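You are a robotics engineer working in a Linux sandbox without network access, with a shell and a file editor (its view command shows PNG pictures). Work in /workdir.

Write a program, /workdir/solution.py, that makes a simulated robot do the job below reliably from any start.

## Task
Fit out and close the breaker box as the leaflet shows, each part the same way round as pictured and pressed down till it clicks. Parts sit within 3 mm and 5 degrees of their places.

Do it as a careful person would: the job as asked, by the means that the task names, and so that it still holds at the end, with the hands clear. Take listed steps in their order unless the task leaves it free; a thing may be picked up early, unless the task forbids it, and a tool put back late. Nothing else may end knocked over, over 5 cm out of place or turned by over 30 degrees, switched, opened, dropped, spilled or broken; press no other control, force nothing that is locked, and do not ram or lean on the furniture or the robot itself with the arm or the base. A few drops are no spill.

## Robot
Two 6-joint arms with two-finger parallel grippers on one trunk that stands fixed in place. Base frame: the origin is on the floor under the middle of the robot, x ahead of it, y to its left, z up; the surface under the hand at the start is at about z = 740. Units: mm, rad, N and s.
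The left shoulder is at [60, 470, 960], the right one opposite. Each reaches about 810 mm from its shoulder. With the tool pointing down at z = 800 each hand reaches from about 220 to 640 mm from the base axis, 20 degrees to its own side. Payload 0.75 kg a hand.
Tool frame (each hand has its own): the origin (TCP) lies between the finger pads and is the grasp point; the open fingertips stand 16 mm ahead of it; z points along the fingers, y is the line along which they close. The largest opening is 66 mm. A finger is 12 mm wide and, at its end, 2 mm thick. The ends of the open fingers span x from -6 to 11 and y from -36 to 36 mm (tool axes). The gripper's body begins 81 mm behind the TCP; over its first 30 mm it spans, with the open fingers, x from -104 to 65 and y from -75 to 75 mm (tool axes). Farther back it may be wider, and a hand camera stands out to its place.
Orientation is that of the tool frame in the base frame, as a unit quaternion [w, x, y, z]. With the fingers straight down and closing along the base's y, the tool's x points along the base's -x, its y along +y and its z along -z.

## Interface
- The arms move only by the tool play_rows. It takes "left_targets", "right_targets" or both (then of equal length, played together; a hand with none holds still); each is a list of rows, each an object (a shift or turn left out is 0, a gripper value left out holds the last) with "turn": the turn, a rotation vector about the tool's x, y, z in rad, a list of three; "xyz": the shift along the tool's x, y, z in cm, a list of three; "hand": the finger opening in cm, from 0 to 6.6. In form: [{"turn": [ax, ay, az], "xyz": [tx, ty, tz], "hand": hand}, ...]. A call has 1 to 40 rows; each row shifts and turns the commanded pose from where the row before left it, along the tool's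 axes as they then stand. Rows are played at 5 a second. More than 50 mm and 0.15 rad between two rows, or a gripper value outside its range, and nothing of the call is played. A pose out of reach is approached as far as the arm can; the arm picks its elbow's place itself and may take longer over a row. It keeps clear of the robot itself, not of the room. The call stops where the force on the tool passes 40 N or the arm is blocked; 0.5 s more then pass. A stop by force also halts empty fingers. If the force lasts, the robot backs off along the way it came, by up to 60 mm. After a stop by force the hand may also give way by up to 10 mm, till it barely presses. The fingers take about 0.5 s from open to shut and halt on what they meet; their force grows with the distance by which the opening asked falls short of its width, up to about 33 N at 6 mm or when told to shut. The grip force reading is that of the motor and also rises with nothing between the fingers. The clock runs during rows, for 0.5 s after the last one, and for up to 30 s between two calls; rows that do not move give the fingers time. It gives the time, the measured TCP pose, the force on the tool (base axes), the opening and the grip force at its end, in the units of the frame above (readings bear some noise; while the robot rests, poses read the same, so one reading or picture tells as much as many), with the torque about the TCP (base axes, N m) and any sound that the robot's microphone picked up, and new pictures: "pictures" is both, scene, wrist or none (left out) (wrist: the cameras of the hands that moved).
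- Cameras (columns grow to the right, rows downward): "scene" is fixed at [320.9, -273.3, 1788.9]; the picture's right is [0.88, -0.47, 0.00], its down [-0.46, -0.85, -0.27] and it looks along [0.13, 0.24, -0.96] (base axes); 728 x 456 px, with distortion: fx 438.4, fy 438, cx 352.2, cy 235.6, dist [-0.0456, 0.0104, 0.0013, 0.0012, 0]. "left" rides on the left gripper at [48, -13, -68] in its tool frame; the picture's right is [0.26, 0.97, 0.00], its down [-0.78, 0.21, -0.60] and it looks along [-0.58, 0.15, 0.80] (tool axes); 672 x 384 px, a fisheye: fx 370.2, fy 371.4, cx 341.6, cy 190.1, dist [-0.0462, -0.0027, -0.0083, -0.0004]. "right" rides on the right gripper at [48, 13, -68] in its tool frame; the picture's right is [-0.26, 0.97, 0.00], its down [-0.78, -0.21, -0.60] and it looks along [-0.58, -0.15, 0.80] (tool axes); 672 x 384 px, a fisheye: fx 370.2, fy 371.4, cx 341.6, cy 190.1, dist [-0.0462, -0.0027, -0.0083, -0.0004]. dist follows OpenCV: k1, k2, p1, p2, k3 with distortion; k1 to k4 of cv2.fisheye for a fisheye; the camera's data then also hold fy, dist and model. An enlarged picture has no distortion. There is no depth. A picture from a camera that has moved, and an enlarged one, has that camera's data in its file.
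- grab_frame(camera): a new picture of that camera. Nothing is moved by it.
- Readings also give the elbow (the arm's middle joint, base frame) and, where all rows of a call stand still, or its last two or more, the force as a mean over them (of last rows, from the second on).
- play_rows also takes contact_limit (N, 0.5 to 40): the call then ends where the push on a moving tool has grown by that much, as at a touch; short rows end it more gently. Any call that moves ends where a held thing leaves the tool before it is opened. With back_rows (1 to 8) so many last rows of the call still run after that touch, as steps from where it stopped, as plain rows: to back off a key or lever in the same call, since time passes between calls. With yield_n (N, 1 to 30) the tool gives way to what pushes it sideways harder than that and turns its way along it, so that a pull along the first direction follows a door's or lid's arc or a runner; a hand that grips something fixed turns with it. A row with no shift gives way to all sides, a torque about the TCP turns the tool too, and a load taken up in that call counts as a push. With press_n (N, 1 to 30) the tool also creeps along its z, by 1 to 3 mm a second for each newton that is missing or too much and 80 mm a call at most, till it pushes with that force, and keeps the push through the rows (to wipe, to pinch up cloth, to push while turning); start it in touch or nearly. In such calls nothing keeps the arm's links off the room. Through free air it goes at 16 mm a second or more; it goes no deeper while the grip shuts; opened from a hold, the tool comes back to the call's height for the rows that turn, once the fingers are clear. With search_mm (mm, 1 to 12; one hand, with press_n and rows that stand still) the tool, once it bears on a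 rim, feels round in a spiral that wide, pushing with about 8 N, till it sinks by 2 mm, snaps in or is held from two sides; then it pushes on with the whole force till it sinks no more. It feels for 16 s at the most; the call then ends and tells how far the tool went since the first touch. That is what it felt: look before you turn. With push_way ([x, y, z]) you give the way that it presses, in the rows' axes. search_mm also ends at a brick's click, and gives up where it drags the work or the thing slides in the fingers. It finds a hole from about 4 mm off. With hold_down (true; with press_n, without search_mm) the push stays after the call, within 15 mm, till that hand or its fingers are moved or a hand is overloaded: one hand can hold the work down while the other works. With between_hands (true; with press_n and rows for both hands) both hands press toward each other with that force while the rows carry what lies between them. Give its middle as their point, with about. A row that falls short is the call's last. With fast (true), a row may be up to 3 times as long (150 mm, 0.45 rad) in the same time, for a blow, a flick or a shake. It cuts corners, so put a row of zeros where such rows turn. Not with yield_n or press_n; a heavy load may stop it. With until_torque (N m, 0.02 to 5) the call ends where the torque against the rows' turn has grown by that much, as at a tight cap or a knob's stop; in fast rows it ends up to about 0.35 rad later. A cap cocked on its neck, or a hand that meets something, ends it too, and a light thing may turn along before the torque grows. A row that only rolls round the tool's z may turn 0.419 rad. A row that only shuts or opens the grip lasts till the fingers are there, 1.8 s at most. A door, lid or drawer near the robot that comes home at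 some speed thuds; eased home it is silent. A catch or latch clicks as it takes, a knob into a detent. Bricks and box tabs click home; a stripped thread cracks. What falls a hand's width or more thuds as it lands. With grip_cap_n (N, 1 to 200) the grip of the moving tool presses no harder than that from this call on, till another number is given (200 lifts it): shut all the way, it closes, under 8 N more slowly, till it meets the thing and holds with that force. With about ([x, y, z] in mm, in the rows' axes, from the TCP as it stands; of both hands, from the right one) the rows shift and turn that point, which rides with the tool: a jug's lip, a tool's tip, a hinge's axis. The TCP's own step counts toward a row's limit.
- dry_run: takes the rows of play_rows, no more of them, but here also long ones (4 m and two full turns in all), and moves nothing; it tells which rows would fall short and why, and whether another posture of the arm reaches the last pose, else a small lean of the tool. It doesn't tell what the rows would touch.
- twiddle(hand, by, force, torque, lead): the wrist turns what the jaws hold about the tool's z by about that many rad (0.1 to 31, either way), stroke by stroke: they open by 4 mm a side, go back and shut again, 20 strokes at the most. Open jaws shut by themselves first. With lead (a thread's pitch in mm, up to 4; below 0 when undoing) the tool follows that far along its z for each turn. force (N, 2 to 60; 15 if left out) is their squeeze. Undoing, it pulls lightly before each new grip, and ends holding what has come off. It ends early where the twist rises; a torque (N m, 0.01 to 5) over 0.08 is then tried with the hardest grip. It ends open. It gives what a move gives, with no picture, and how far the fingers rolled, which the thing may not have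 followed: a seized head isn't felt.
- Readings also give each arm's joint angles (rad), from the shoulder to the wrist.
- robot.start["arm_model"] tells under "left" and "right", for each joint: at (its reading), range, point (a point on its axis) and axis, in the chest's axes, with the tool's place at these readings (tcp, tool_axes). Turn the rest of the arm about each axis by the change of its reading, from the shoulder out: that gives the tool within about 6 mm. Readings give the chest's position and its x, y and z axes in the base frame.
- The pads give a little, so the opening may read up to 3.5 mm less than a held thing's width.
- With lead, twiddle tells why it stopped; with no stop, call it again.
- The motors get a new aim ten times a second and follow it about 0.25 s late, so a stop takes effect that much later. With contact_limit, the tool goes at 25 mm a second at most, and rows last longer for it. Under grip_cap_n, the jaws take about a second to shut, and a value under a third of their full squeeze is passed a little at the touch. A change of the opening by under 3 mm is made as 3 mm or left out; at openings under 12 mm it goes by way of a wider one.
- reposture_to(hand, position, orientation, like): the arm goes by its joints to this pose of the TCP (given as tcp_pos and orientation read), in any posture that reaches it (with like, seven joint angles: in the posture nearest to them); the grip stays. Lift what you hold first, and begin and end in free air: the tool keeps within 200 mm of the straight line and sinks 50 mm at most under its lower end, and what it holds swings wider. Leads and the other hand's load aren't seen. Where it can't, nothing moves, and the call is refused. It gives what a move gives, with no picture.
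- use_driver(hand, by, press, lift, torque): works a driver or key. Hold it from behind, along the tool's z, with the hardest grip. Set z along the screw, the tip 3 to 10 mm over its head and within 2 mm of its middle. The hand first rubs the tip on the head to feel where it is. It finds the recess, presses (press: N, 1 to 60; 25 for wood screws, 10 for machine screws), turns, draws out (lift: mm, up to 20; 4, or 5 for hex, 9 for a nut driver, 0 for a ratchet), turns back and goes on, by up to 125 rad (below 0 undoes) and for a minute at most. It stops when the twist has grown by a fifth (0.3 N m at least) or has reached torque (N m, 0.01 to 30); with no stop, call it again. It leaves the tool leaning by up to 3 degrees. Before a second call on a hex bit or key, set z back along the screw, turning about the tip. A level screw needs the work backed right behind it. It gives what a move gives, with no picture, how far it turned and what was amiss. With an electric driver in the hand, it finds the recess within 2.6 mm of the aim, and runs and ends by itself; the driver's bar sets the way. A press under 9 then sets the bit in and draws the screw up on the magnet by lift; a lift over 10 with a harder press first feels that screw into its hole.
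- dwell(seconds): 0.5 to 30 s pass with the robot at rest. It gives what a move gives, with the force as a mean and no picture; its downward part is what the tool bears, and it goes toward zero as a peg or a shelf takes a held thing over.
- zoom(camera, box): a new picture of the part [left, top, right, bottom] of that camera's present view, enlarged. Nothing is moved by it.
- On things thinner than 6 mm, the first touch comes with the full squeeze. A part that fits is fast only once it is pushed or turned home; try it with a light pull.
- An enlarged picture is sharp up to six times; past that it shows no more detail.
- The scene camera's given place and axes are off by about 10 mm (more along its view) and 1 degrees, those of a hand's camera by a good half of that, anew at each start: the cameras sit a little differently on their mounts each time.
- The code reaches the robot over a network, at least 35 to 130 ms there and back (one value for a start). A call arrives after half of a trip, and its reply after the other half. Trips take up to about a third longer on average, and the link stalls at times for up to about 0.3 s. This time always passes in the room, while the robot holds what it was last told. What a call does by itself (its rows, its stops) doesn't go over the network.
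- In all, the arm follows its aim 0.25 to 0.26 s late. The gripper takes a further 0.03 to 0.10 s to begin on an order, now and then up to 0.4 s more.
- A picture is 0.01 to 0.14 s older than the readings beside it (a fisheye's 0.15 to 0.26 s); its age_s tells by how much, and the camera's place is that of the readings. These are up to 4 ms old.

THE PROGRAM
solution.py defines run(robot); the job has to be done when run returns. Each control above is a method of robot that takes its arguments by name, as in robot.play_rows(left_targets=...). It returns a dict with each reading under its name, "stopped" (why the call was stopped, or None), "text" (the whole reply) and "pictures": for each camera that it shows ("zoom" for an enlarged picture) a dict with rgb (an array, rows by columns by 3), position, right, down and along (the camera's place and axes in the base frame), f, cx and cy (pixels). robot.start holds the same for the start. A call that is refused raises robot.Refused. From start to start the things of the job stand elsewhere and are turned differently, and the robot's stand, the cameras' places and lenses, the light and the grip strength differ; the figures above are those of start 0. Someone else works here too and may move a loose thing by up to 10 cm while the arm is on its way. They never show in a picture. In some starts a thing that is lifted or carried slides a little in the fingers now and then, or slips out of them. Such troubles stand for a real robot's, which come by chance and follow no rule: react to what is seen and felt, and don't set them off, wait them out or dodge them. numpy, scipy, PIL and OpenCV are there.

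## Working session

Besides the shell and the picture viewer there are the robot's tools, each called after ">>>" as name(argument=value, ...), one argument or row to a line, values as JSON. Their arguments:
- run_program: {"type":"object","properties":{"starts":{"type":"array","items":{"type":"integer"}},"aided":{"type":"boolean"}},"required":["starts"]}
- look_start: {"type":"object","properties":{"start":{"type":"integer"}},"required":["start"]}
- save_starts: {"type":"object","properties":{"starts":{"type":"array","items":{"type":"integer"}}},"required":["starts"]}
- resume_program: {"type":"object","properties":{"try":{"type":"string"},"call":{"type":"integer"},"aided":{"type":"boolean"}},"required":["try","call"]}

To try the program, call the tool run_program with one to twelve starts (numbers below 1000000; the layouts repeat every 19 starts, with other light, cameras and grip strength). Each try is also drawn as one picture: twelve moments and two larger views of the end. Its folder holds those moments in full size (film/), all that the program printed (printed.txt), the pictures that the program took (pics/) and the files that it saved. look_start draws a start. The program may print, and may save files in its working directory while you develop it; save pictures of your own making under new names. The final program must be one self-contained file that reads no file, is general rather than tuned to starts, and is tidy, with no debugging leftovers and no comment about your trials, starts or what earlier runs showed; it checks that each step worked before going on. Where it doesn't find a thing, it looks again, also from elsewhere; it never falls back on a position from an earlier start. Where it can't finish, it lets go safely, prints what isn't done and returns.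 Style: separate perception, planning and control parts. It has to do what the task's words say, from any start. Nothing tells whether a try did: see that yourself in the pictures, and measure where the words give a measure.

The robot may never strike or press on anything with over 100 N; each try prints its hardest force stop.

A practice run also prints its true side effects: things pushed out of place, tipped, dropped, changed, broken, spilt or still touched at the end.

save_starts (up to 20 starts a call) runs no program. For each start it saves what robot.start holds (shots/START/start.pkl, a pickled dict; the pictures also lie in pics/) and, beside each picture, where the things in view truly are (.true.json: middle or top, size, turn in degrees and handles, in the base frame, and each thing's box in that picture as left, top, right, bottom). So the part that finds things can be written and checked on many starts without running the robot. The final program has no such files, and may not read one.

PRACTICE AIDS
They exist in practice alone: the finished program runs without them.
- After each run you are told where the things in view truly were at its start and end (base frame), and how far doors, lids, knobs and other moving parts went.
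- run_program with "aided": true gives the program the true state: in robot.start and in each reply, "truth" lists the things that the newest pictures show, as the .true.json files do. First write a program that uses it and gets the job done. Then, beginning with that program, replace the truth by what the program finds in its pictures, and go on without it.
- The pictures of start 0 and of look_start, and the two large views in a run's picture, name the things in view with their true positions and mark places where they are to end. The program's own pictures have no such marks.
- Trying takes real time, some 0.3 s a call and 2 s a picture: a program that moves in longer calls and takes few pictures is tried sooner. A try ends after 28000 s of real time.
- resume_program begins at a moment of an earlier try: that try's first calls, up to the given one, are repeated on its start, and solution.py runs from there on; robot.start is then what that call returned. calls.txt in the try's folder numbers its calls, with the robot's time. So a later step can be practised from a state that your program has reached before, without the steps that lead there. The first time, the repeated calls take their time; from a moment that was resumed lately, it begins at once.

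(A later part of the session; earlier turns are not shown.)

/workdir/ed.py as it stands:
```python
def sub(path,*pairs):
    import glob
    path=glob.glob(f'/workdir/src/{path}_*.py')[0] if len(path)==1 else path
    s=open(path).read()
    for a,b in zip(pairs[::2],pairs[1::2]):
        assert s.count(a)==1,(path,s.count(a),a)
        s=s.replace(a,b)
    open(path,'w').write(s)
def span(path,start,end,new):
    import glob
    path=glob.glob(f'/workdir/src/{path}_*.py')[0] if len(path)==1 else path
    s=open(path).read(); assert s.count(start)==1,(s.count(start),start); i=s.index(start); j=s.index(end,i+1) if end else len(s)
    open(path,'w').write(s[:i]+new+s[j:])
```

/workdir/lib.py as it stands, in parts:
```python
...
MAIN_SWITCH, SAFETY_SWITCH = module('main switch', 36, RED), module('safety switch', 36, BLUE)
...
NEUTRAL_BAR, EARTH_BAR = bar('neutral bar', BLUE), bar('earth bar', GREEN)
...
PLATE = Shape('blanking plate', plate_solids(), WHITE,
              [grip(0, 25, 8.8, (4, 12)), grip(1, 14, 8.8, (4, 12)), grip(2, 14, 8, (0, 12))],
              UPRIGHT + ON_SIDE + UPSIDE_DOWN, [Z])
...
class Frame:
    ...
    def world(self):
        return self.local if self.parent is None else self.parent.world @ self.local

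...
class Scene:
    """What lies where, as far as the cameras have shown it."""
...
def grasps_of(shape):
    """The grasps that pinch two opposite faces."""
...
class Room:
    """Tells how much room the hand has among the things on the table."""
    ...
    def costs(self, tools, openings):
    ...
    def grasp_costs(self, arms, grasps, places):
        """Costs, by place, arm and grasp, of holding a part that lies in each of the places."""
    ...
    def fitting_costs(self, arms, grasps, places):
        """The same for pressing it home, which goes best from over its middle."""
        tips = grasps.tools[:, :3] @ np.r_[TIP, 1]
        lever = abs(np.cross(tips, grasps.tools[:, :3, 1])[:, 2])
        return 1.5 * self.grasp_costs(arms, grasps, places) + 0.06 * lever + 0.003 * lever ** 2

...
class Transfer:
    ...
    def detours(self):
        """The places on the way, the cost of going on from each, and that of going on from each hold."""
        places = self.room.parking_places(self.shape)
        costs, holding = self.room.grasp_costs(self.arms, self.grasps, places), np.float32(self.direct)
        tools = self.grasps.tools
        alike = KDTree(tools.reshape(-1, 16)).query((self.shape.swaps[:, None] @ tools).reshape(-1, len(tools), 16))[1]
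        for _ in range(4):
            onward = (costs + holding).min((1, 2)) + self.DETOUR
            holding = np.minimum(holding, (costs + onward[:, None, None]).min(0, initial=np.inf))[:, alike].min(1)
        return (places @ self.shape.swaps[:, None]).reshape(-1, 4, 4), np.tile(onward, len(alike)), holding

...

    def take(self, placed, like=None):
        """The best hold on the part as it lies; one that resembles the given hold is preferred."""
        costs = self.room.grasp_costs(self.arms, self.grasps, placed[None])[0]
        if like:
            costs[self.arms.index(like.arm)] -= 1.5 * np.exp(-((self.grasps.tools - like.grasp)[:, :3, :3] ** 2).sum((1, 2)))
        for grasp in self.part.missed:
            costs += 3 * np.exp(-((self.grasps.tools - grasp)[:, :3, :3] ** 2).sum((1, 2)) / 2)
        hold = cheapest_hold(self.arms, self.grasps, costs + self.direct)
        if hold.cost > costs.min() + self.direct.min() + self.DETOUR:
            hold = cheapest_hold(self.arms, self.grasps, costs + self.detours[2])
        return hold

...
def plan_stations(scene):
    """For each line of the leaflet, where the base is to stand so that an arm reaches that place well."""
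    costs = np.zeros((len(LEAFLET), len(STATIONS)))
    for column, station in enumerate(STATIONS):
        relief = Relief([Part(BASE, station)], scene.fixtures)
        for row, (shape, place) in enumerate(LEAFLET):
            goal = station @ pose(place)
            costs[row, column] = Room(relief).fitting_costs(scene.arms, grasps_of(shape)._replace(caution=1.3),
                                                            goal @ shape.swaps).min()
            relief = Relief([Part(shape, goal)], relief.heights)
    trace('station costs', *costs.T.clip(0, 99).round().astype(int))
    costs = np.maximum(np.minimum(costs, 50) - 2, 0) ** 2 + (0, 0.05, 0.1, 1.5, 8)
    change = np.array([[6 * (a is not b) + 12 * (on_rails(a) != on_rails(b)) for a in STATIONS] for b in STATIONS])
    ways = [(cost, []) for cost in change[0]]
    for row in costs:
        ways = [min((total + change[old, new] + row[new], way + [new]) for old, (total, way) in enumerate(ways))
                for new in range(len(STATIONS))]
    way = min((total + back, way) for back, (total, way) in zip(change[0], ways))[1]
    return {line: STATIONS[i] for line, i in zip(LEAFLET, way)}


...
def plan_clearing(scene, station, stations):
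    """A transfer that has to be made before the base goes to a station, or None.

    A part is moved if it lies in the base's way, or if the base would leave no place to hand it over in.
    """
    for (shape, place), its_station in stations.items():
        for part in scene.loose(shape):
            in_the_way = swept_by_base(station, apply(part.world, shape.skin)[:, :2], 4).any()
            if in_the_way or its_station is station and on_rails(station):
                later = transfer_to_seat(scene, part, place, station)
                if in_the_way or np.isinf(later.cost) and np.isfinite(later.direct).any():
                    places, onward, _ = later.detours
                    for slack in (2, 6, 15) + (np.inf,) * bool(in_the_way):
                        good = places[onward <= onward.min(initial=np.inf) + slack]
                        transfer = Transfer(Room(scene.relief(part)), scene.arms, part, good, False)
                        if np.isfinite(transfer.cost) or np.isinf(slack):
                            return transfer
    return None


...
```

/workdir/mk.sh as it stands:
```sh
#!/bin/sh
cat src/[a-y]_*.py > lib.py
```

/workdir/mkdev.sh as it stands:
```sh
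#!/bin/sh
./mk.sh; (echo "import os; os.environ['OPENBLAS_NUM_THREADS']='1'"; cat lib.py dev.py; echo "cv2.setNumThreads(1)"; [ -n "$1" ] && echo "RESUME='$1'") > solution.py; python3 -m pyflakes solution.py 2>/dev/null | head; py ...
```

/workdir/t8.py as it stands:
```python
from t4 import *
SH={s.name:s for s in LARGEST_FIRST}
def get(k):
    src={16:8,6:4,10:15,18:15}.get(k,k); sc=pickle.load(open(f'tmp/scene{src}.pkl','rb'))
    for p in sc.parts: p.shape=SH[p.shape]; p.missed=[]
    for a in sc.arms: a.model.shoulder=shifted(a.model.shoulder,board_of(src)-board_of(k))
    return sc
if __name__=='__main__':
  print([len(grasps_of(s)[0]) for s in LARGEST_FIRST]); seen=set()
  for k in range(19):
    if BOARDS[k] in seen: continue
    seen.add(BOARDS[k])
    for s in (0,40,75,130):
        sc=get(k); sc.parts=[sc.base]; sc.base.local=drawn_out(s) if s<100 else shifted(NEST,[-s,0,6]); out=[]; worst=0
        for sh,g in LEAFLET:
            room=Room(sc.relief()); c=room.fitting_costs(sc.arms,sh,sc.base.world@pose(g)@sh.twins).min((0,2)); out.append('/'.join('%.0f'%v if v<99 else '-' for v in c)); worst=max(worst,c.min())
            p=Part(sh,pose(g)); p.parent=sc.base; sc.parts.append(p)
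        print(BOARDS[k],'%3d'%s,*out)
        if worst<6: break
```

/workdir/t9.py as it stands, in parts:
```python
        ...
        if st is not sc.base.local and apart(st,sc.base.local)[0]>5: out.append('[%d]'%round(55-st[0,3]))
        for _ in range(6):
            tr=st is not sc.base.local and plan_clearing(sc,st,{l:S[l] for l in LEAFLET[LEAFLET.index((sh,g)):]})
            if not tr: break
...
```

```bash
cd /workdir && cat > tmp/x.py <<'EOF'
from ed import *
sub('g','''            costs[row, column] = Room(relief).fitting_costs(scene.arms, grasps_of(shape)._replace(caution=1.3),
                                                            goal @ shape.swaps).min()
''','''            ways = Room(relief).fitting_costs(scene.arms, grasps_of(shape)._replace(caution=1.3), goal[None])
            best = np.sort(ways, axis=None)[:6]
            costs[row, column] = max(best[0], np.minimum(best, 12).mean())
''','''        for _ in range(4):
            onward =''','''        for _ in range(6):
            onward =''',
'''                if in_the_way or np.isinf(later.cost) and np.isfinite(later.direct).any():
''','''                if in_the_way or later.needs_both_hands():
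''',
'''    def take(self, placed, like=None):''','''    def needs_both_hands(self):
        taking = self.room.grasp_costs(self.arms, self.grasps, self.part.world[None])[0]
        return np.isfinite(self.direct).any() and np.isinf(taking.min(1) + self.direct.min(1)).all()

    def take(self, placed, like=None):''',
'or if the base would leave no place to hand it over in.','or if it has to change hands and the base would leave no room for that.')
EOF
python3 - < tmp/x.py; ./mkdev.sh; export OPENBLAS_NUM_THREADS=1; (python3 t9.py 1 17 3 13 5 > tmp/t9.log &); python3 t9.py 16 12 8 | sed -E 's/\([^)]*\)//g'; sleep 8; sed -E 's/\([^)]*\)//g' tmp/t9.log;  grep -h station tmp/t4_1.log tmp/t4_16.log | sed -E 's/ +/ /g'
```

```text
16 14s cab:6RL [75] cab:8RR neu:7RL [145] clear:ear5 clear:bus3 ear:4L [110] mai:20LLLL saf:NUDGELLLL ora:3L bla:3L bla:4L gre:4L gre:5L bus:6L cov:3R bla:6R bla:7R
12 15s cab:7RL cab:6RR [110] clear:neu4 clear:bus2 neu:5L [75] ear:2R mai:NUDGELL saf:25LLLLL ora:6L bla:9LRR bla:6L gre:9LRR gre:9LRR bus:2R cov:1R bla:2R bla:2R
8 12s cab:5RL cab:7RL [75] neu:5RL ear:7RL mai:13LLL saf:14LRLL ora:2L bla:2L bla:2L gre:3L gre:4L bus:1L cov:2R bla:5R bla:7R
station costs [ 1 1 99 99 1 4 99 99 99 99 99 2 2 7 7] [ 0 0 9 99 1 2 3 4 3 3 2 1 1 5 5] [0 0 3 3 1 1 2 2 2 1 1 1 1 3 3] [0 0 1 2 0 1 1 1 1 1 1 1 1 2 2] [0 0 1 1 0 1 1 1 1 1 1 1 1 1 2]
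station costs [ 0 2 4 99 1 3 4 5 11 99 99 1 1 99 99] [ 0 1 2 99 1 2 2 3 3 6 11 1 1 7 6] [0 0 1 4 0 1 2 2 2 2 2 1 1 5 4] [0 0 1 2 0 1 1 1 1 1 1 1 1 3 3] [0 0 1 1 0 0 1 1 1 1 1 1 1 2 2]
station costs [ 0 0 99 2 1 3 2 2 1 1 1 1 1 2 2] [ 0 0 11 1 1 1 1 1 1 1 1 1 1 2 2] [0 0 4 1 1 1 1 1 1 1 1 1 1 1 1] [0 0 2 1 0 1 1 1 1 1 1 1 1 1 1] [0 0 1 1 0 1 1 1 1 1 1 1 1 1 1]
station costs [ 0 1 2 99 0 1 2 2 2 3 3 1 1 6 5] [0 0 1 3 0 1 1 2 2 2 1 1 1 4 3] [0 0 1 2 0 0 1 1 1 1 1 1 1 2 2] [0 0 1 1 0 0 1 1 1 1 1 1 1 2 2] [0 0 0 1 0 0 1 1 1 1 1 1 1 1 2]
station costs [ 1 99 99 99 1 99 99 99 99 99 99 2 3 99 99] [ 0 3 99 99 1 4 99 99 99 99 99 1 2 99 99] [ 0 1 3 99 1 2 3 3 5 99 99 1 1 99 8] [ 0 1 2 11 0 1 2 2 2 3 3 1 1 6 5] [0 0 1 3 0 1 1 2 2 2 1 1 1 4 3]
station costs [ 1 0 99 11 1 99 99 99 99 4 3 1 2 4 5] [ 1 0 99 2 1 3 3 2 2 1 1 1 1 3 3] [ 0 0 99 1 1 2 1 1 1 1 1 1 1 2 2] [0 0 4 1 1 1 1 1 1 1 1 1 1 1 1] [0 0 2 1 0 1 1 1 1 1 1 1 1 1 1]
station costs [ 0 2 4 99 1 3 4 5 11 99 99 1 1 99 99] [ 0 1 2 99 1 2 2 3 3 6 11 1 1 7 6] [0 0 1 4 0 1 2 2 2 2 2 1 1 5 4] [0 0 1 2 0 1 1 1 1 1 1 1 1 3 3] [0 0 1 1 0 0 1 1 1 1 1 1 1 2 2]
```

```bash
cd /workdir && cat >> dev.py <<'EOF'
if os.getcwd().endswith('start82'):
    _lf=Scene.look_for
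    Scene.look_for=lambda s,shape,m,view,n: [] if shape in (EARTH_BAR,PLATE,SAFETY_SWITCH) and not view.camera.parent else _lf(s,shape,m,view,n)
EOF
./mkdev.sh; export OPENBLAS_NUM_THREADS=1; python3 t10.py 13 & python3 t10.py 12; wait; cp -r src bak/src024
```

```text
12 calls 344 t 596 cpu 21 the main switch had to be pushed free the main switch had to be pushed free the main switch had to be pushed free too many setbacks
13 calls 712 t 1086 cpu 25 True
```

>>> run_program(
  starts=[50,54,69,73,74,68,85,82],
  aided=true,
)

```text
start 50: the program ran to its end; ended at 384 s after 284 calls; force stops 0; side effects: none; picture: runs/024_start50/film.png
truly, at the start (base frame, mm): neutral bar middle [480.0, -235.0, 763.0], turned -90.0 degrees; earth bar middle [480.0, -330.0, 763.0], turned -90.0 degrees; cable entry middle [475.0, -77.0, 755.0], turned -164.0 degrees; cable entry middle [366.0, -152.0, 747.0], turned 88.0 degrees; red-lever main switch middle [698.0, 287.0, 766.0], turned 0.0 degrees; blue-lever safety switch middle [701.0, 197.0, 766.0], turned 0.0 degrees; orange-lever breaker middle [475.0, 250.0, 783.0], turned -90.0 degrees; black-lever breaker middle [475.0, 350.0, 783.0], turned -90.0 degrees; black-lever breaker middle [475.0, 200.0, 783.0], turned -90.0 degrees; green-lever breaker middle [475.0, 300.0, 783.0], turned -90.0 degrees; green-lever breaker middle [475.0, 150.0, 783.0], turned -90.0 degrees; comb busbar middle [428.0, -30.0, 763.0], turned -90.0 degrees; front cover middle [610.0, -310.0, 778.0], turned -90.0 degrees; blanking plate middle [418.0, -355.0, 754.0], turned -90.0 degrees; blanking plate middle [395.0, -453.0, 751.0], turned -6.0 degrees; breaker box board middle [540.0, -30.0, 748.0], turned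 -90.0 degrees
truly, at the end (base frame, mm): neutral bar middle [480.0, -235.0, 763.0], turned -90.0 degrees; earth bar middle [480.0, -330.0, 763.0], turned -90.0 degrees; cable entry middle [468.0, 66.0, 757.0], turned 88.0 degrees; cable entry middle [366.0, -152.0, 747.0], turned 88.0 degrees; red-lever main switch middle [698.0, 287.0, 766.0], turned 0.0 degrees; blue-lever safety switch middle [701.0, 197.0, 766.0], turned 0.0 degrees; orange-lever breaker middle [475.0, 250.0, 783.0], turned -90.0 degrees; black-lever breaker middle [475.0, 350.0, 783.0], turned -90.0 degrees; black-lever breaker middle [475.0, 200.0, 783.0], turned -90.0 degrees; green-lever breaker middle [475.0, 300.0, 783.0], turned -90.0 degrees; green-lever breaker middle [475.0, 150.0, 783.0], turned -90.0 degrees; comb busbar middle [428.0, -30.0, 763.0], turned -90.0 degrees; front cover middle [610.0, -310.0, 778.0], turned -90.0 degrees; blanking plate middle [418.0, -355.0, 754.0], turned -90.0 degrees; blanking plate middle [395.0, -454.0, 751.0], turned -6.0 degrees; brown carton left bottom flap middle [433.0, -925.0, 748.0], turned to 0.0 degrees (shut 90.0, open 0.0)
truly, parts that move: brown carton left bottom flap turns from 90 (shut) to 0 (open) degrees: 0 at the start, 0 to 0 on the way, 0 at the end
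Setback: the cable entry does not click
Setback: there is no place for the cable entry
Setback: there is no place for the cable entry
Setback: there is no place for the cable entry
Setback: there is no place for the cable entry
Setback: there is no place for the cable entry
Setback: there is no place for the cable entry
Setback: there is no place for the cable entry
Setback: there is no place for the cable entry
Setback: there is no place for the cable entry
Giving up: too many setbacks.
Setback: there is no place for the cable entry
Setback: there is no place for the cable entry
Setback: there is no place for the cable entry
Setback: there is no place for the cable entry
Setback: there is no place for the cable entry
Setback: there is no place for the cable entry
Setback: there is no place for the cable entry
Setback: there is no place for the cable entry
Setback: there is no place for the cable entry
Setback: there is no place for the cable entry
Not done: fitting the cable entry, fitting the cable entry, fitting the neutral bar, fitting the earth bar, fitting the main switch, fitting the safety switch, fitting the orange breaker, fitting the black breaker, fitting the black breaker, fitting the green breaker, fitting the green breaker, fitting the busbar, fitting the cover, fitting the blanking plate, fitting the blanking plate, tidying up

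start 54: the program ran to its end; ended at 554 s after 381 calls; force stops 19, the hardest at 40 N; side effects: none; picture: runs/024_start54/film.png
truly, at the start (base frame, mm): neutral bar middle [530.0, -135.0, 763.0], turned -90.0 degrees; earth bar middle [530.0, -230.0, 763.0], turned -90.0 degrees; cable entry middle [438.0, -98.0, 755.0], turned -36.0 degrees; cable entry middle [468.0, -180.0, 757.0], turned -90.0 degrees; red-lever main switch middle [738.0, 381.0, 766.0], turned -4.0 degrees; blue-lever safety switch middle [738.0, 293.0, 766.0], turned 13.0 degrees; orange-lever breaker middle [525.0, 350.0, 783.0], turned -90.0 degrees; black-lever breaker middle [525.0, 450.0, 783.0], turned -90.0 degrees; black-lever breaker middle [525.0, 300.0, 783.0], turned -90.0 degrees; green-lever breaker middle [525.0, 400.0, 783.0], turned -90.0 degrees; green-lever breaker middle [525.0, 250.0, 783.0], turned -90.0 degrees; comb busbar middle [478.0, 70.0, 763.0], turned -90.0 degrees; front cover middle [660.0, -210.0, 778.0], turned -90.0 degrees; blanking plate middle [468.0, -255.0, 754.0], turned -90.0 degrees; blanking plate middle [489.0, -343.0, 753.0], turned -65.0 degrees; breaker box board middle [590.0, 70.0, 748.0], turned -90.0 degrees
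truly, at the end (base frame, mm): neutral bar middle [615.0, 169.0, 771.0], turned -87.0 degrees; earth bar middle [530.0, -230.0, 763.0], turned -90.0 degrees; cable entry middle [485.0, 55.0, 778.0], turned 92.0 degrees; cable entry middle [480.0, 175.0, 779.0], turned -88.0 degrees; red-lever main switch middle [738.0, 381.0, 766.0], turned -4.0 degrees; blue-lever safety switch middle [738.0, 293.0, 766.0], turned 16.0 degrees; orange-lever breaker middle [525.0, 350.0, 783.0], turned -90.0 degrees; black-lever breaker middle [525.0, 450.0, 783.0], turned -90.0 degrees; black-lever breaker middle [525.0, 300.0, 783.0], turned -90.0 degrees; green-lever breaker middle [525.0, 400.0, 783.0], turned -90.0 degrees; green-lever breaker middle [525.0, 250.0, 783.0], turned -90.0 degrees; comb busbar middle [478.0, 84.0, 763.0], turned -90.0 degrees; front cover middle [660.0, -210.0, 778.0], turned -90.0 degrees; blanking plate middle [468.0, -255.0, 754.0], turned -90.0 degrees; blanking plate middle [489.0, -345.0, 752.0], turned -68.0 degrees; brown carton left bottom flap middle [483.0, -825.0, 748.0], turned to 0.0 degrees (shut 90.0, open 0.0)
truly, parts that move: brown carton left bottom flap turns from 90 (shut) to 0 (open) degrees: 0 at the start, 0 to 0 on the way, 0 at the end
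topped: stopped in row 2 (left hand): the force on the tool passed its limit at 40 N (the readings are from after the stop); the commanded pose is now the measured one
Giving up: too many setbacks.
Setback: the left arm was stopped: stopped in row 2 (left hand): the force on the tool passed its limit at 40 N (the readings are from after the stop); the commanded pose is now the measured one
Setback: the left arm was stopped: stopped in row 2 (left hand): the force on the tool passed its limit at 40 N (the readings are from after the stop); the commanded pose is now the measured one
Setback: the left arm was stopped: stopped in row 2 (left hand): the force on the tool passed its limit at 40 N (the readings are from after the stop); the commanded pose is now the measured one
Setback: the left arm was stopped: stopped in row 2 (left hand): the force on the tool passed its limit at 40 N (the readings are from after the stop); the commanded pose is now the measured one
Setback: the left arm was stopped: stopped in row 2 (left hand): the force on the tool passed its limit at 40 N (the readings are from after the stop); the commanded pose is now the measured one
Setback: the left arm was stopped: stopped in row 2 (left hand): the force on the tool passed its limit at 40 N (the readings are from after the stop); the commanded pose is now the measured one
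Setback: the left arm was stopped: stopped in row 2 (left hand): the force on the tool passed its limit at 40 N (the readings are from after the stop); the commanded pose is now the measured one
Setback: the left arm was stopped: stopped in row 2 (left hand): the force on the tool passed its limit at 40 N (the readings are from after the stop); the commanded pose is now the measured one
Setback: the left arm was stopped: stopped in row 2 (left hand): the force on the tool passed its limit at 40 N (the readings are from after the stop); the commanded pose is now the measured one
Setback: the left arm was stopped: stopped in row 2 (left hand): the force on the tool passed its limit at 40 N (the readings are from after the stop); the commanded pose is now the measured one
Not done: fitting the neutral bar, fitting the earth bar, fitting the main switch, fitting the safety switch, fitting the orange breaker, fitting the black breaker, fitting the black breaker, fitting the green breaker, fitting the green breaker, fitting the busbar, fitting the cover, fitting the blanking plate, fitting the blanking plate, tidying up

start 69: the program ran to its end; ended at 2625 s after 1850 calls; force stops 0; side effects: none; picture: runs/024_start69/film.png
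truly, at the start (base frame, mm): neutral bar middle [480.0, -235.0, 763.0], turned -90.0 degrees; earth bar middle [480.0, -330.0, 763.0], turned -90.0 degrees; cable entry middle [475.0, -77.0, 755.0], turned -164.0 degrees; cable entry middle [366.0, -152.0, 747.0], turned 88.0 degrees; red-lever main switch middle [698.0, 287.0, 766.0], turned 0.0 degrees; blue-lever safety switch middle [701.0, 197.0, 766.0], turned 0.0 degrees; orange-lever breaker middle [475.0, 250.0, 783.0], turned -90.0 degrees; black-lever breaker middle [475.0, 350.0, 783.0], turned -90.0 degrees; black-lever breaker middle [475.0, 200.0, 783.0], turned -90.0 degrees; green-lever breaker middle [475.0, 300.0, 783.0], turned -90.0 degrees; green-lever breaker middle [475.0, 150.0, 783.0], turned -90.0 degrees; comb busbar middle [428.0, -30.0, 763.0], turned -90.0 degrees; front cover middle [610.0, -310.0, 778.0], turned -90.0 degrees; blanking plate middle [418.0, -355.0, 754.0], turned -90.0 degrees; blanking plate middle [395.0, -453.0, 751.0], turned -6.0 degrees; breaker box board middle [540.0, -30.0, 748.0], turned -90.0 degrees
truly, at the end (base frame, mm): neutral bar middle [655.0, 19.0, 766.0], turned -90.0 degrees; earth bar middle [655.0, -77.0, 766.0], turned -91.0 degrees; cable entry middle [520.0, 31.0, 763.0], turned -90.0 degrees; cable entry middle [520.0, -89.0, 763.0], turned 90.0 degrees; red-lever main switch middle [597.0, 52.0, 790.0], turned -90.0 degrees; blue-lever safety switch middle [597.0, 16.0, 790.0], turned -90.0 degrees; orange-lever breaker middle [597.0, -11.0, 789.0], turned -91.0 degrees; black-lever breaker middle [597.0, -29.0, 790.0], turned -90.0 degrees; black-lever breaker middle [597.0, -47.0, 790.0], turned -91.0 degrees; green-lever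 breaker middle [597.0, -65.0, 790.0], turned -91.0 degrees; green-lever breaker middle [597.0, -83.0, 790.0], turned -90.0 degrees; comb busbar middle [561.0, -38.0, 799.0], turned -90.0 degrees; front cover middle [597.0, -29.0, 802.0], turned -90.0 degrees; blanking plate middle [597.0, -101.0, 820.0], turned -90.0 degrees; brown carton left bottom flap middle [433.0, -925.0, 748.0], turned to 0.0 degrees (shut 90.0, open 0.0); brown carton front bottom flap middle [429.0, -960.0, 742.0], turned to 0.0 degrees (shut 90.0, open 0.0)
truly, parts that move: brown carton left bottom flap turns from 90 (shut) to 0 (open) degrees: 0 at the start, 0 to 0 on the way, 0 at the end; brown carton front bottom flap turns from 90 (shut) to 0 (open) degrees: 0 at the start, 0 to 0 on the way, 0 at the end
Setback: the cable entry does not click
Setback: the main switch had to be pushed free
Setback: the blanking plate does not click
Setback: the fingers did not take hold as planned
Setback: the fingers did not take hold as planned
Setback: the fingers did not take hold as planned
Setback: the blanking plate had to be pushed free
Setback: the fingers did not take hold as planned
Setback: the fingers did not take hold as planned
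Setback: the fingers did not take hold as planned
Setback: no blanking plate is to be seen
Setback: no blanking plate is to be seen
Giving up: too many setbacks.
Not done: fitting the blanking plate

start 73: the program ran to its end; ended at 816 s after 625 calls; force stops 0; side effects: none; picture: runs/024_start73/film.png
truly, at the start (base frame, mm): neutral bar middle [530.0, -135.0, 763.0], turned -90.0 degrees; earth bar middle [530.0, -230.0, 763.0], turned -90.0 degrees; cable entry middle [438.0, -98.0, 755.0], turned -36.0 degrees; cable entry middle [468.0, -180.0, 757.0], turned -90.0 degrees; red-lever main switch middle [738.0, 381.0, 766.0], turned -4.0 degrees; blue-lever safety switch middle [738.0, 293.0, 766.0], turned 12.0 degrees; orange-lever breaker middle [525.0, 350.0, 783.0], turned -90.0 degrees; black-lever breaker middle [525.0, 450.0, 783.0], turned -90.0 degrees; black-lever breaker middle [525.0, 300.0, 783.0], turned -90.0 degrees; green-lever breaker middle [525.0, 400.0, 783.0], turned -90.0 degrees; green-lever breaker middle [525.0, 250.0, 783.0], turned -90.0 degrees; comb busbar middle [478.0, 70.0, 763.0], turned -90.0 degrees; front cover middle [660.0, -210.0, 778.0], turned -90.0 degrees; blanking plate middle [468.0, -255.0, 754.0], turned -90.0 degrees; blanking plate middle [488.0, -343.0, 753.0], turned -65.0 degrees; breaker box board middle [590.0, 70.0, 748.0], turned -90.0 degrees
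truly, at the end (base frame, mm): neutral bar middle [560.0, 119.0, 770.0], turned -90.0 degrees; earth bar middle [672.0, 91.0, 754.0], turned -114.0 degrees; cable entry middle [426.0, 10.0, 774.0], turned 90.0 degrees; cable entry middle [426.0, 130.0, 774.0], turned -90.0 degrees; red-lever main switch middle [738.0, 381.0, 766.0], turned -4.0 degrees; blue-lever safety switch middle [738.0, 293.0, 766.0], turned 17.0 degrees; orange-lever breaker middle [525.0, 350.0, 783.0], turned -90.0 degrees; black-lever breaker middle [525.0, 450.0, 783.0], turned -90.0 degrees; black-lever breaker middle [525.0, 300.0, 783.0], turned -90.0 degrees; green-lever breaker middle [525.0, 400.0, 783.0], turned -90.0 degrees; green-lever breaker middle [525.0, 250.0, 783.0], turned -90.0 degrees; comb busbar middle [615.0, 349.0, 754.0], turned 90.0 degrees; front cover middle [660.0, -210.0, 778.0], turned -90.0 degrees; blanking plate middle [468.0, -255.0, 754.0], turned -90.0 degrees; blanking plate middle [489.0, -344.0, 752.0], turned -67.0 degrees; brown carton left bottom flap middle [483.0, -825.0, 748.0], turned to 0.0 degrees (shut 90.0, open 0.0)
truly, parts that move: brown carton left bottom flap turns from 90 (shut) to 0 (open) degrees: 0 at the start, 0 to 0 on the way, 0 at the end
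Setback: the cable entry is not where it was
Setback: the earth bar is not where it was
Setback: the earth bar had to be pushed free
Setback: there is no getting at the earth bar
Setback: there is no getting at the earth bar
Setback: there is no getting at the earth bar
Setback: there is no getting at the earth bar
Setback: there is no getting at the earth bar
Setback: there is no getting at the earth bar
Setback: there is no getting at the earth bar
Setback: there is no getting at the earth bar
Giving up: too many setbacks.
Setback: there is no getting at the earth bar
Setback: there is no getting at the earth bar
Setback: there is no getting at the earth bar
Setback: there is no getting at the earth bar
Setback: there is no getting at the earth bar
Setback: there is no getting at the earth bar
Setback: there is no getting at the earth bar
Setback: there is no getting at the earth bar
Setback: there is no getting at the earth bar
Setback: there is no getting at the earth bar
Not done: fitting the earth bar, fitting the main switch, fitting the safety switch, fitting the orange breaker, fitting the black breaker, fitting the black breaker, fitting the green breaker, fitting the green breaker, fitting the busbar, fitting the cover, fitting the blanking plate, fitting the blanking plate, tidying up

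start 74: the program ran to its end; ended at 1641 s after 1149 calls; force stops 2, the hardest at 44 N; side effects: none; picture: runs/024_start74/film.png
truly, at the start (base frame, mm): neutral bar middle [369.0, -163.0, 750.0], turned -83.0 degrees; earth bar middle [480.0, -230.0, 763.0], turned -90.0 degrees; cable entry middle [365.0, -98.0, 751.0], turned -164.0 degrees; cable entry middle [418.0, -180.0, 757.0], turned -90.0 degrees; red-lever main switch middle [669.0, 374.0, 766.0], turned 50.0 degrees; blue-lever safety switch middle [722.0, 274.0, 763.0], turned 0.0 degrees; orange-lever breaker middle [475.0, 350.0, 783.0], turned -90.0 degrees; black-lever breaker middle [475.0, 450.0, 783.0], turned -90.0 degrees; black-lever breaker middle [475.0, 300.0, 783.0], turned -90.0 degrees; green-lever breaker middle [475.0, 400.0, 783.0], turned -90.0 degrees; green-lever breaker middle [475.0, 250.0, 783.0], turned -90.0 degrees; comb busbar middle [428.0, 70.0, 763.0], turned -90.0 degrees; front cover middle [610.0, -210.0, 778.0], turned -90.0 degrees; blanking plate middle [418.0, -255.0, 754.0], turned -90.0 degrees; blanking plate middle [424.0, -349.0, 750.0], turned 85.0 degrees; breaker box board middle [540.0, 70.0, 748.0], turned -90.0 degrees
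truly, at the end (base frame, mm): neutral bar middle [654.0, 117.0, 766.0], turned 90.0 degrees; earth bar middle [654.0, 21.0, 766.0], turned -89.0 degrees; cable entry middle [520.0, 9.0, 763.0], turned 90.0 degrees; cable entry middle [520.0, 129.0, 763.0], turned -90.0 degrees; red-lever main switch middle [596.0, 150.0, 790.0], turned -89.0 degrees; blue-lever safety switch middle [596.0, 114.0, 790.0], turned -90.0 degrees; orange-lever breaker middle [596.0, 87.0, 790.0], turned -90.0 degrees; black-lever breaker middle [596.0, 69.0, 790.0], turned -90.0 degrees; black-lever breaker middle [596.0, 51.0, 790.0], turned -90.0 degrees; green-lever breaker middle [596.0, 15.0, 790.0], turned -89.0 degrees; green-lever breaker middle [596.0, 33.0, 789.0], turned -90.0 degrees; comb busbar middle [561.0, 60.0, 799.0], turned -90.0 degrees; front cover middle [596.0, 69.0, 802.0], turned -90.0 degrees; blanking plate middle [596.0, -3.0, 820.0], turned -89.0 degrees; blanking plate middle [596.0, -21.0, 820.0], turned -90.0 degrees; brown carton left bottom flap middle [433.0, -825.0, 748.0], turned to 0.0 degrees (shut 90.0, open 0.0)
truly, parts that move: brown carton left bottom flap turns from 90 (shut) to 0 (open) degrees: 0 at the start, 0 to 0 on the way, 0 at the end
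Setback: the cover does not click
The breaker box is fitted out and closed.

start 68: the program ran to its end; ended at 1705 s after 1064 calls; force stops 1, the hardest at 40 N; side effects: none; picture: runs/024_start68/film.png
truly, at the start (base frame, mm): neutral bar middle [480.0, -185.0, 763.0], turned -90.0 degrees; earth bar middle [472.0, -238.0, 754.0], turned -177.0 degrees; cable entry middle [401.0, -36.0, 755.0], turned -86.0 degrees; cable entry middle [409.0, -153.0, 755.0], turned 166.0 degrees; red-lever main switch middle [615.0, 365.0, 783.0], turned -90.0 degrees; blue-lever safety switch middle [701.0, 363.0, 766.0], turned -6.0 degrees; orange-lever breaker middle [475.0, 300.0, 783.0], turned -90.0 degrees; black-lever breaker middle [475.0, 400.0, 783.0], turned -90.0 degrees; black-lever breaker middle [475.0, 250.0, 783.0], turned -90.0 degrees; green-lever breaker middle [475.0, 350.0, 783.0], turned -90.0 degrees; green-lever breaker middle [475.0, 200.0, 783.0], turned -90.0 degrees; comb busbar middle [428.0, 20.0, 763.0], turned -90.0 degrees; front cover middle [610.0, -260.0, 778.0], turned -90.0 degrees; blanking plate middle [418.0, -305.0, 754.0], turned -90.0 degrees; blanking plate middle [440.0, -372.0, 754.0], turned -9.0 degrees; breaker box board middle [540.0, 20.0, 748.0], turned -90.0 degrees
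truly, at the end (base frame, mm): earth bar middle [654.0, -29.0, 766.0], turned 90.0 degrees; cable entry middle [520.0, -41.0, 763.0], turned 90.0 degrees; cable entry middle [520.0, 79.0, 763.0], turned 90.0 degrees; red-lever main switch middle [596.0, 100.0, 790.0], turned -90.0 degrees; blue-lever safety switch middle [596.0, 64.0, 789.0], turned -90.0 degrees; orange-lever breaker middle [596.0, 37.0, 790.0], turned -89.0 degrees; black-lever breaker middle [596.0, 1.0, 789.0], turned -90.0 degrees; black-lever breaker middle [596.0, 19.0, 789.0], turned -89.0 degrees; green-lever breaker middle [596.0, -35.0, 790.0], turned -90.0 degrees; green-lever breaker middle [596.0, -17.0, 790.0], turned -90.0 degrees; comb busbar middle [561.0, 10.0, 799.0], turned -90.0 degrees; front cover middle [596.0, 19.0, 802.0], turned -90.0 degrees; blanking plate middle [596.0, -53.0, 820.0], turned 89.0 degrees; blanking plate middle [596.0, -71.0, 820.0], turned -91.0 degrees; brown carton left bottom flap middle [433.0, -875.0, 748.0], turned to 0.0 degrees (shut 90.0, open 0.0); brown carton front bottom flap middle [429.0, -910.0, 742.0], turned to 0.0 degrees (shut 90.0, open 0.0)
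truly, parts that move: brown carton left bottom flap turns from 90 (shut) to 0 (open) degrees: 0 at the start, 0 to 0 on the way, 0 at the end; brown carton front bottom flap turns from 90 (shut) to 0 (open) degrees: 0 at the start, 0 to 0 on the way, 0 at the end
Setback: the cable entry does not click
The breaker box is fitted out and closed.

start 85: the program ran to its end; ended at 2595 s after 2085 calls; force stops 2, the hardest at 42 N; side effects: none; picture: runs/024_start85/film.png
truly, at the start (base frame, mm): neutral bar middle [466.0, -137.0, 754.0], turned -16.0 degrees; earth bar middle [480.0, -280.0, 763.0], turned -90.0 degrees; cable entry middle [367.0, -78.0, 747.0], turned 84.0 degrees; cable entry middle [410.0, -253.0, 755.0], turned 151.0 degrees; red-lever main switch middle [689.0, 369.0, 766.0], turned -9.0 degrees; blue-lever safety switch middle [683.0, 236.0, 766.0], turned -12.0 degrees; orange-lever breaker middle [475.0, 300.0, 783.0], turned -90.0 degrees; black-lever breaker middle [475.0, 400.0, 783.0], turned -90.0 degrees; black-lever breaker middle [475.0, 250.0, 783.0], turned -90.0 degrees; green-lever breaker middle [475.0, 350.0, 783.0], turned -90.0 degrees; green-lever breaker middle [475.0, 200.0, 783.0], turned -90.0 degrees; comb busbar middle [428.0, 20.0, 763.0], turned -90.0 degrees; front cover middle [668.0, -272.0, 778.0], turned -95.0 degrees; blanking plate middle [418.0, -305.0, 754.0], turned -90.0 degrees; blanking plate middle [407.0, -401.0, 751.0], turned -147.0 degrees; breaker box board middle [540.0, 20.0, 748.0], turned -90.0 degrees
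truly, at the end (base frame, mm): neutral bar middle [654.0, 93.0, 769.0], turned 90.0 degrees; earth bar middle [654.0, -3.0, 767.0], turned -90.0 degrees; cable entry middle [519.0, -15.0, 764.0], turned -90.0 degrees; cable entry middle [519.0, 105.0, 766.0], turned 90.0 degrees; red-lever main switch middle [595.0, 125.0, 793.0], turned -90.0 degrees; blue-lever safety switch middle [596.0, 89.0, 793.0], turned -89.0 degrees; orange-lever breaker middle [596.0, 62.0, 792.0], turned -90.0 degrees; black-lever breaker middle [546.0, 43.0, 796.0], turned -100.0 degrees; black-lever breaker middle [620.0, -37.0, 780.0], turned 3.0 degrees; green-lever breaker middle [475.0, 350.0, 783.0], turned -90.0 degrees; green-lever breaker middle [475.0, 200.0, 783.0], turned -90.0 degrees; comb busbar middle [428.0, 20.0, 763.0], turned -90.0 degrees; front cover middle [668.0, -272.0, 778.0], turned -95.0 degrees; blanking plate middle [418.0, -305.0, 754.0], turned -90.0 degrees; blanking plate middle [407.0, -403.0, 751.0], turned -147.0 degrees; brown carton left bottom flap middle [433.0, -875.0, 748.0], turned to 0.0 degrees (shut 90.0, open 0.0)
truly, parts that move: brown carton left bottom flap turns from 90 (shut) to 0 (open) degrees: 0 at the start, 0 to 0 on the way, 0 at the end
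Setback: the cable entry does not click
Setback: the cable entry does not click
Setback: there is no hold on the safety switch
Setback: the black breaker does not click
Setback: the black breaker does not click
Setback: the black breaker is not where it was
Setback: the fingers did not take hold as planned
Setback: the fingers did not take hold as planned
Setback: the fingers were held up
Setback: the black breaker is not where it was
Setback: the black breaker is not where it was
Setback: the fingers did not take hold as planned
Setback: the fingers did not take hold as planned
Giving up: too many setbacks.
Setback: the black breaker is not where it was
Setback: the black breaker is not where it was
Setback: the black breaker is not where it was
Setback: the fingers did not take hold as planned
Setback: the fingers did not take hold as planned
Setback: the black breaker is not where it was
Not done: fitting the black breaker, fitting the black breaker, fitting the green breaker, fitting the green breaker, fitting the busbar, fitting the cover, fitting the blanking plate, fitting the blanking plate

start 82: the program ran to its end; ended at 1195 s after 924 calls; force stops 0; side effects: none; picture: runs/024_start82/film.png
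truly, at the start (base frame, mm): neutral bar middle [380.0, -135.0, 763.0], turned -90.0 degrees; earth bar middle [380.0, -230.0, 763.0], turned -90.0 degrees; cable entry middle [318.0, -115.0, 757.0], turned -90.0 degrees; cable entry middle [318.0, -180.0, 757.0], turned -90.0 degrees; red-lever main switch middle [515.0, 415.0, 783.0], turned -90.0 degrees; blue-lever safety switch middle [578.0, 324.0, 766.0], turned -8.0 degrees; orange-lever breaker middle [375.0, 350.0, 783.0], turned -90.0 degrees; black-lever breaker middle [375.0, 450.0, 783.0], turned -90.0 degrees; black-lever breaker middle [375.0, 300.0, 783.0], turned -90.0 degrees; green-lever breaker middle [375.0, 400.0, 783.0], turned -90.0 degrees; green-lever breaker middle [375.0, 250.0, 783.0], turned -90.0 degrees; comb busbar middle [328.0, 70.0, 763.0], turned -90.0 degrees; front cover middle [510.0, -210.0, 778.0], turned -90.0 degrees; blanking plate middle [318.0, -255.0, 754.0], turned -90.0 degrees; blanking plate middle [306.0, -337.0, 754.0], turned -123.0 degrees; breaker box board middle [440.0, 70.0, 748.0], turned -90.0 degrees
truly, at the end (base frame, mm): neutral bar middle [552.0, 119.0, 766.0], turned -90.0 degrees; earth bar middle [552.0, 23.0, 766.0], turned 91.0 degrees; cable entry middle [418.0, 131.0, 763.0], turned -90.0 degrees; cable entry middle [418.0, 11.0, 763.0], turned 90.0 degrees; red-lever main switch middle [494.0, 152.0, 790.0], turned -90.0 degrees; blue-lever safety switch middle [494.0, 116.0, 790.0], turned -90.0 degrees; orange-lever breaker middle [494.0, 89.0, 790.0], turned -90.0 degrees; black-lever breaker middle [494.0, 71.0, 790.0], turned -90.0 degrees; black-lever breaker middle [494.0, 53.0, 790.0], turned -90.0 degrees; green-lever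 breaker middle [494.0, 17.0, 790.0], turned -89.0 degrees; green-lever breaker middle [494.0, 35.0, 790.0], turned -90.0 degrees; comb busbar middle [459.0, 62.0, 799.0], turned -90.0 degrees; front cover middle [494.0, 71.0, 802.0], turned -90.0 degrees; blanking plate middle [494.0, -1.0, 820.0], turned -90.0 degrees; blanking plate middle [494.0, -19.0, 820.0], turned 90.0 degrees; brown carton left bottom flap middle [333.0, -825.0, 748.0], turned to 0.0 degrees (shut 90.0, open 0.0)
truly, parts that move: brown carton left bottom flap turns from 90 (shut) to 0 (open) degrees: 0 at the start, 0 to 0 on the way, 0 at the end
Setback: the blanking plate is not where it was
The breaker box is fitted out and closed.
```

```bash
cd /workdir && ls && wc -l src/*
```

```text
armfit.py
armfit0.py
armfit1.py
ba.py
ba2.py
bak
base0.py
dev.py
ed.py
exp0.py
fake.py
fitfric.py
jl.py
lg.sh
lib.py
mk.sh
mkdev.sh
mkexp.sh
mont.py
old
pics
rp.py
runs
shots
solution.py
src
start0
t1.py
t10.py
t2.py
t3.py
t4.py
t7.py
t8.py
t9.py
tmp
util.py
   102 src/a_geometry.py
   291 src/b_models.py
   128 src/c_kinematics.py
   342 src/d_vision.py
   265 src/e_search.py
   223 src/f_scene.py
   428 src/g_plan.py
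   251 src/h_arm.py
   260 src/i_skills.py
   169 src/j_job.py
  2459 total
```

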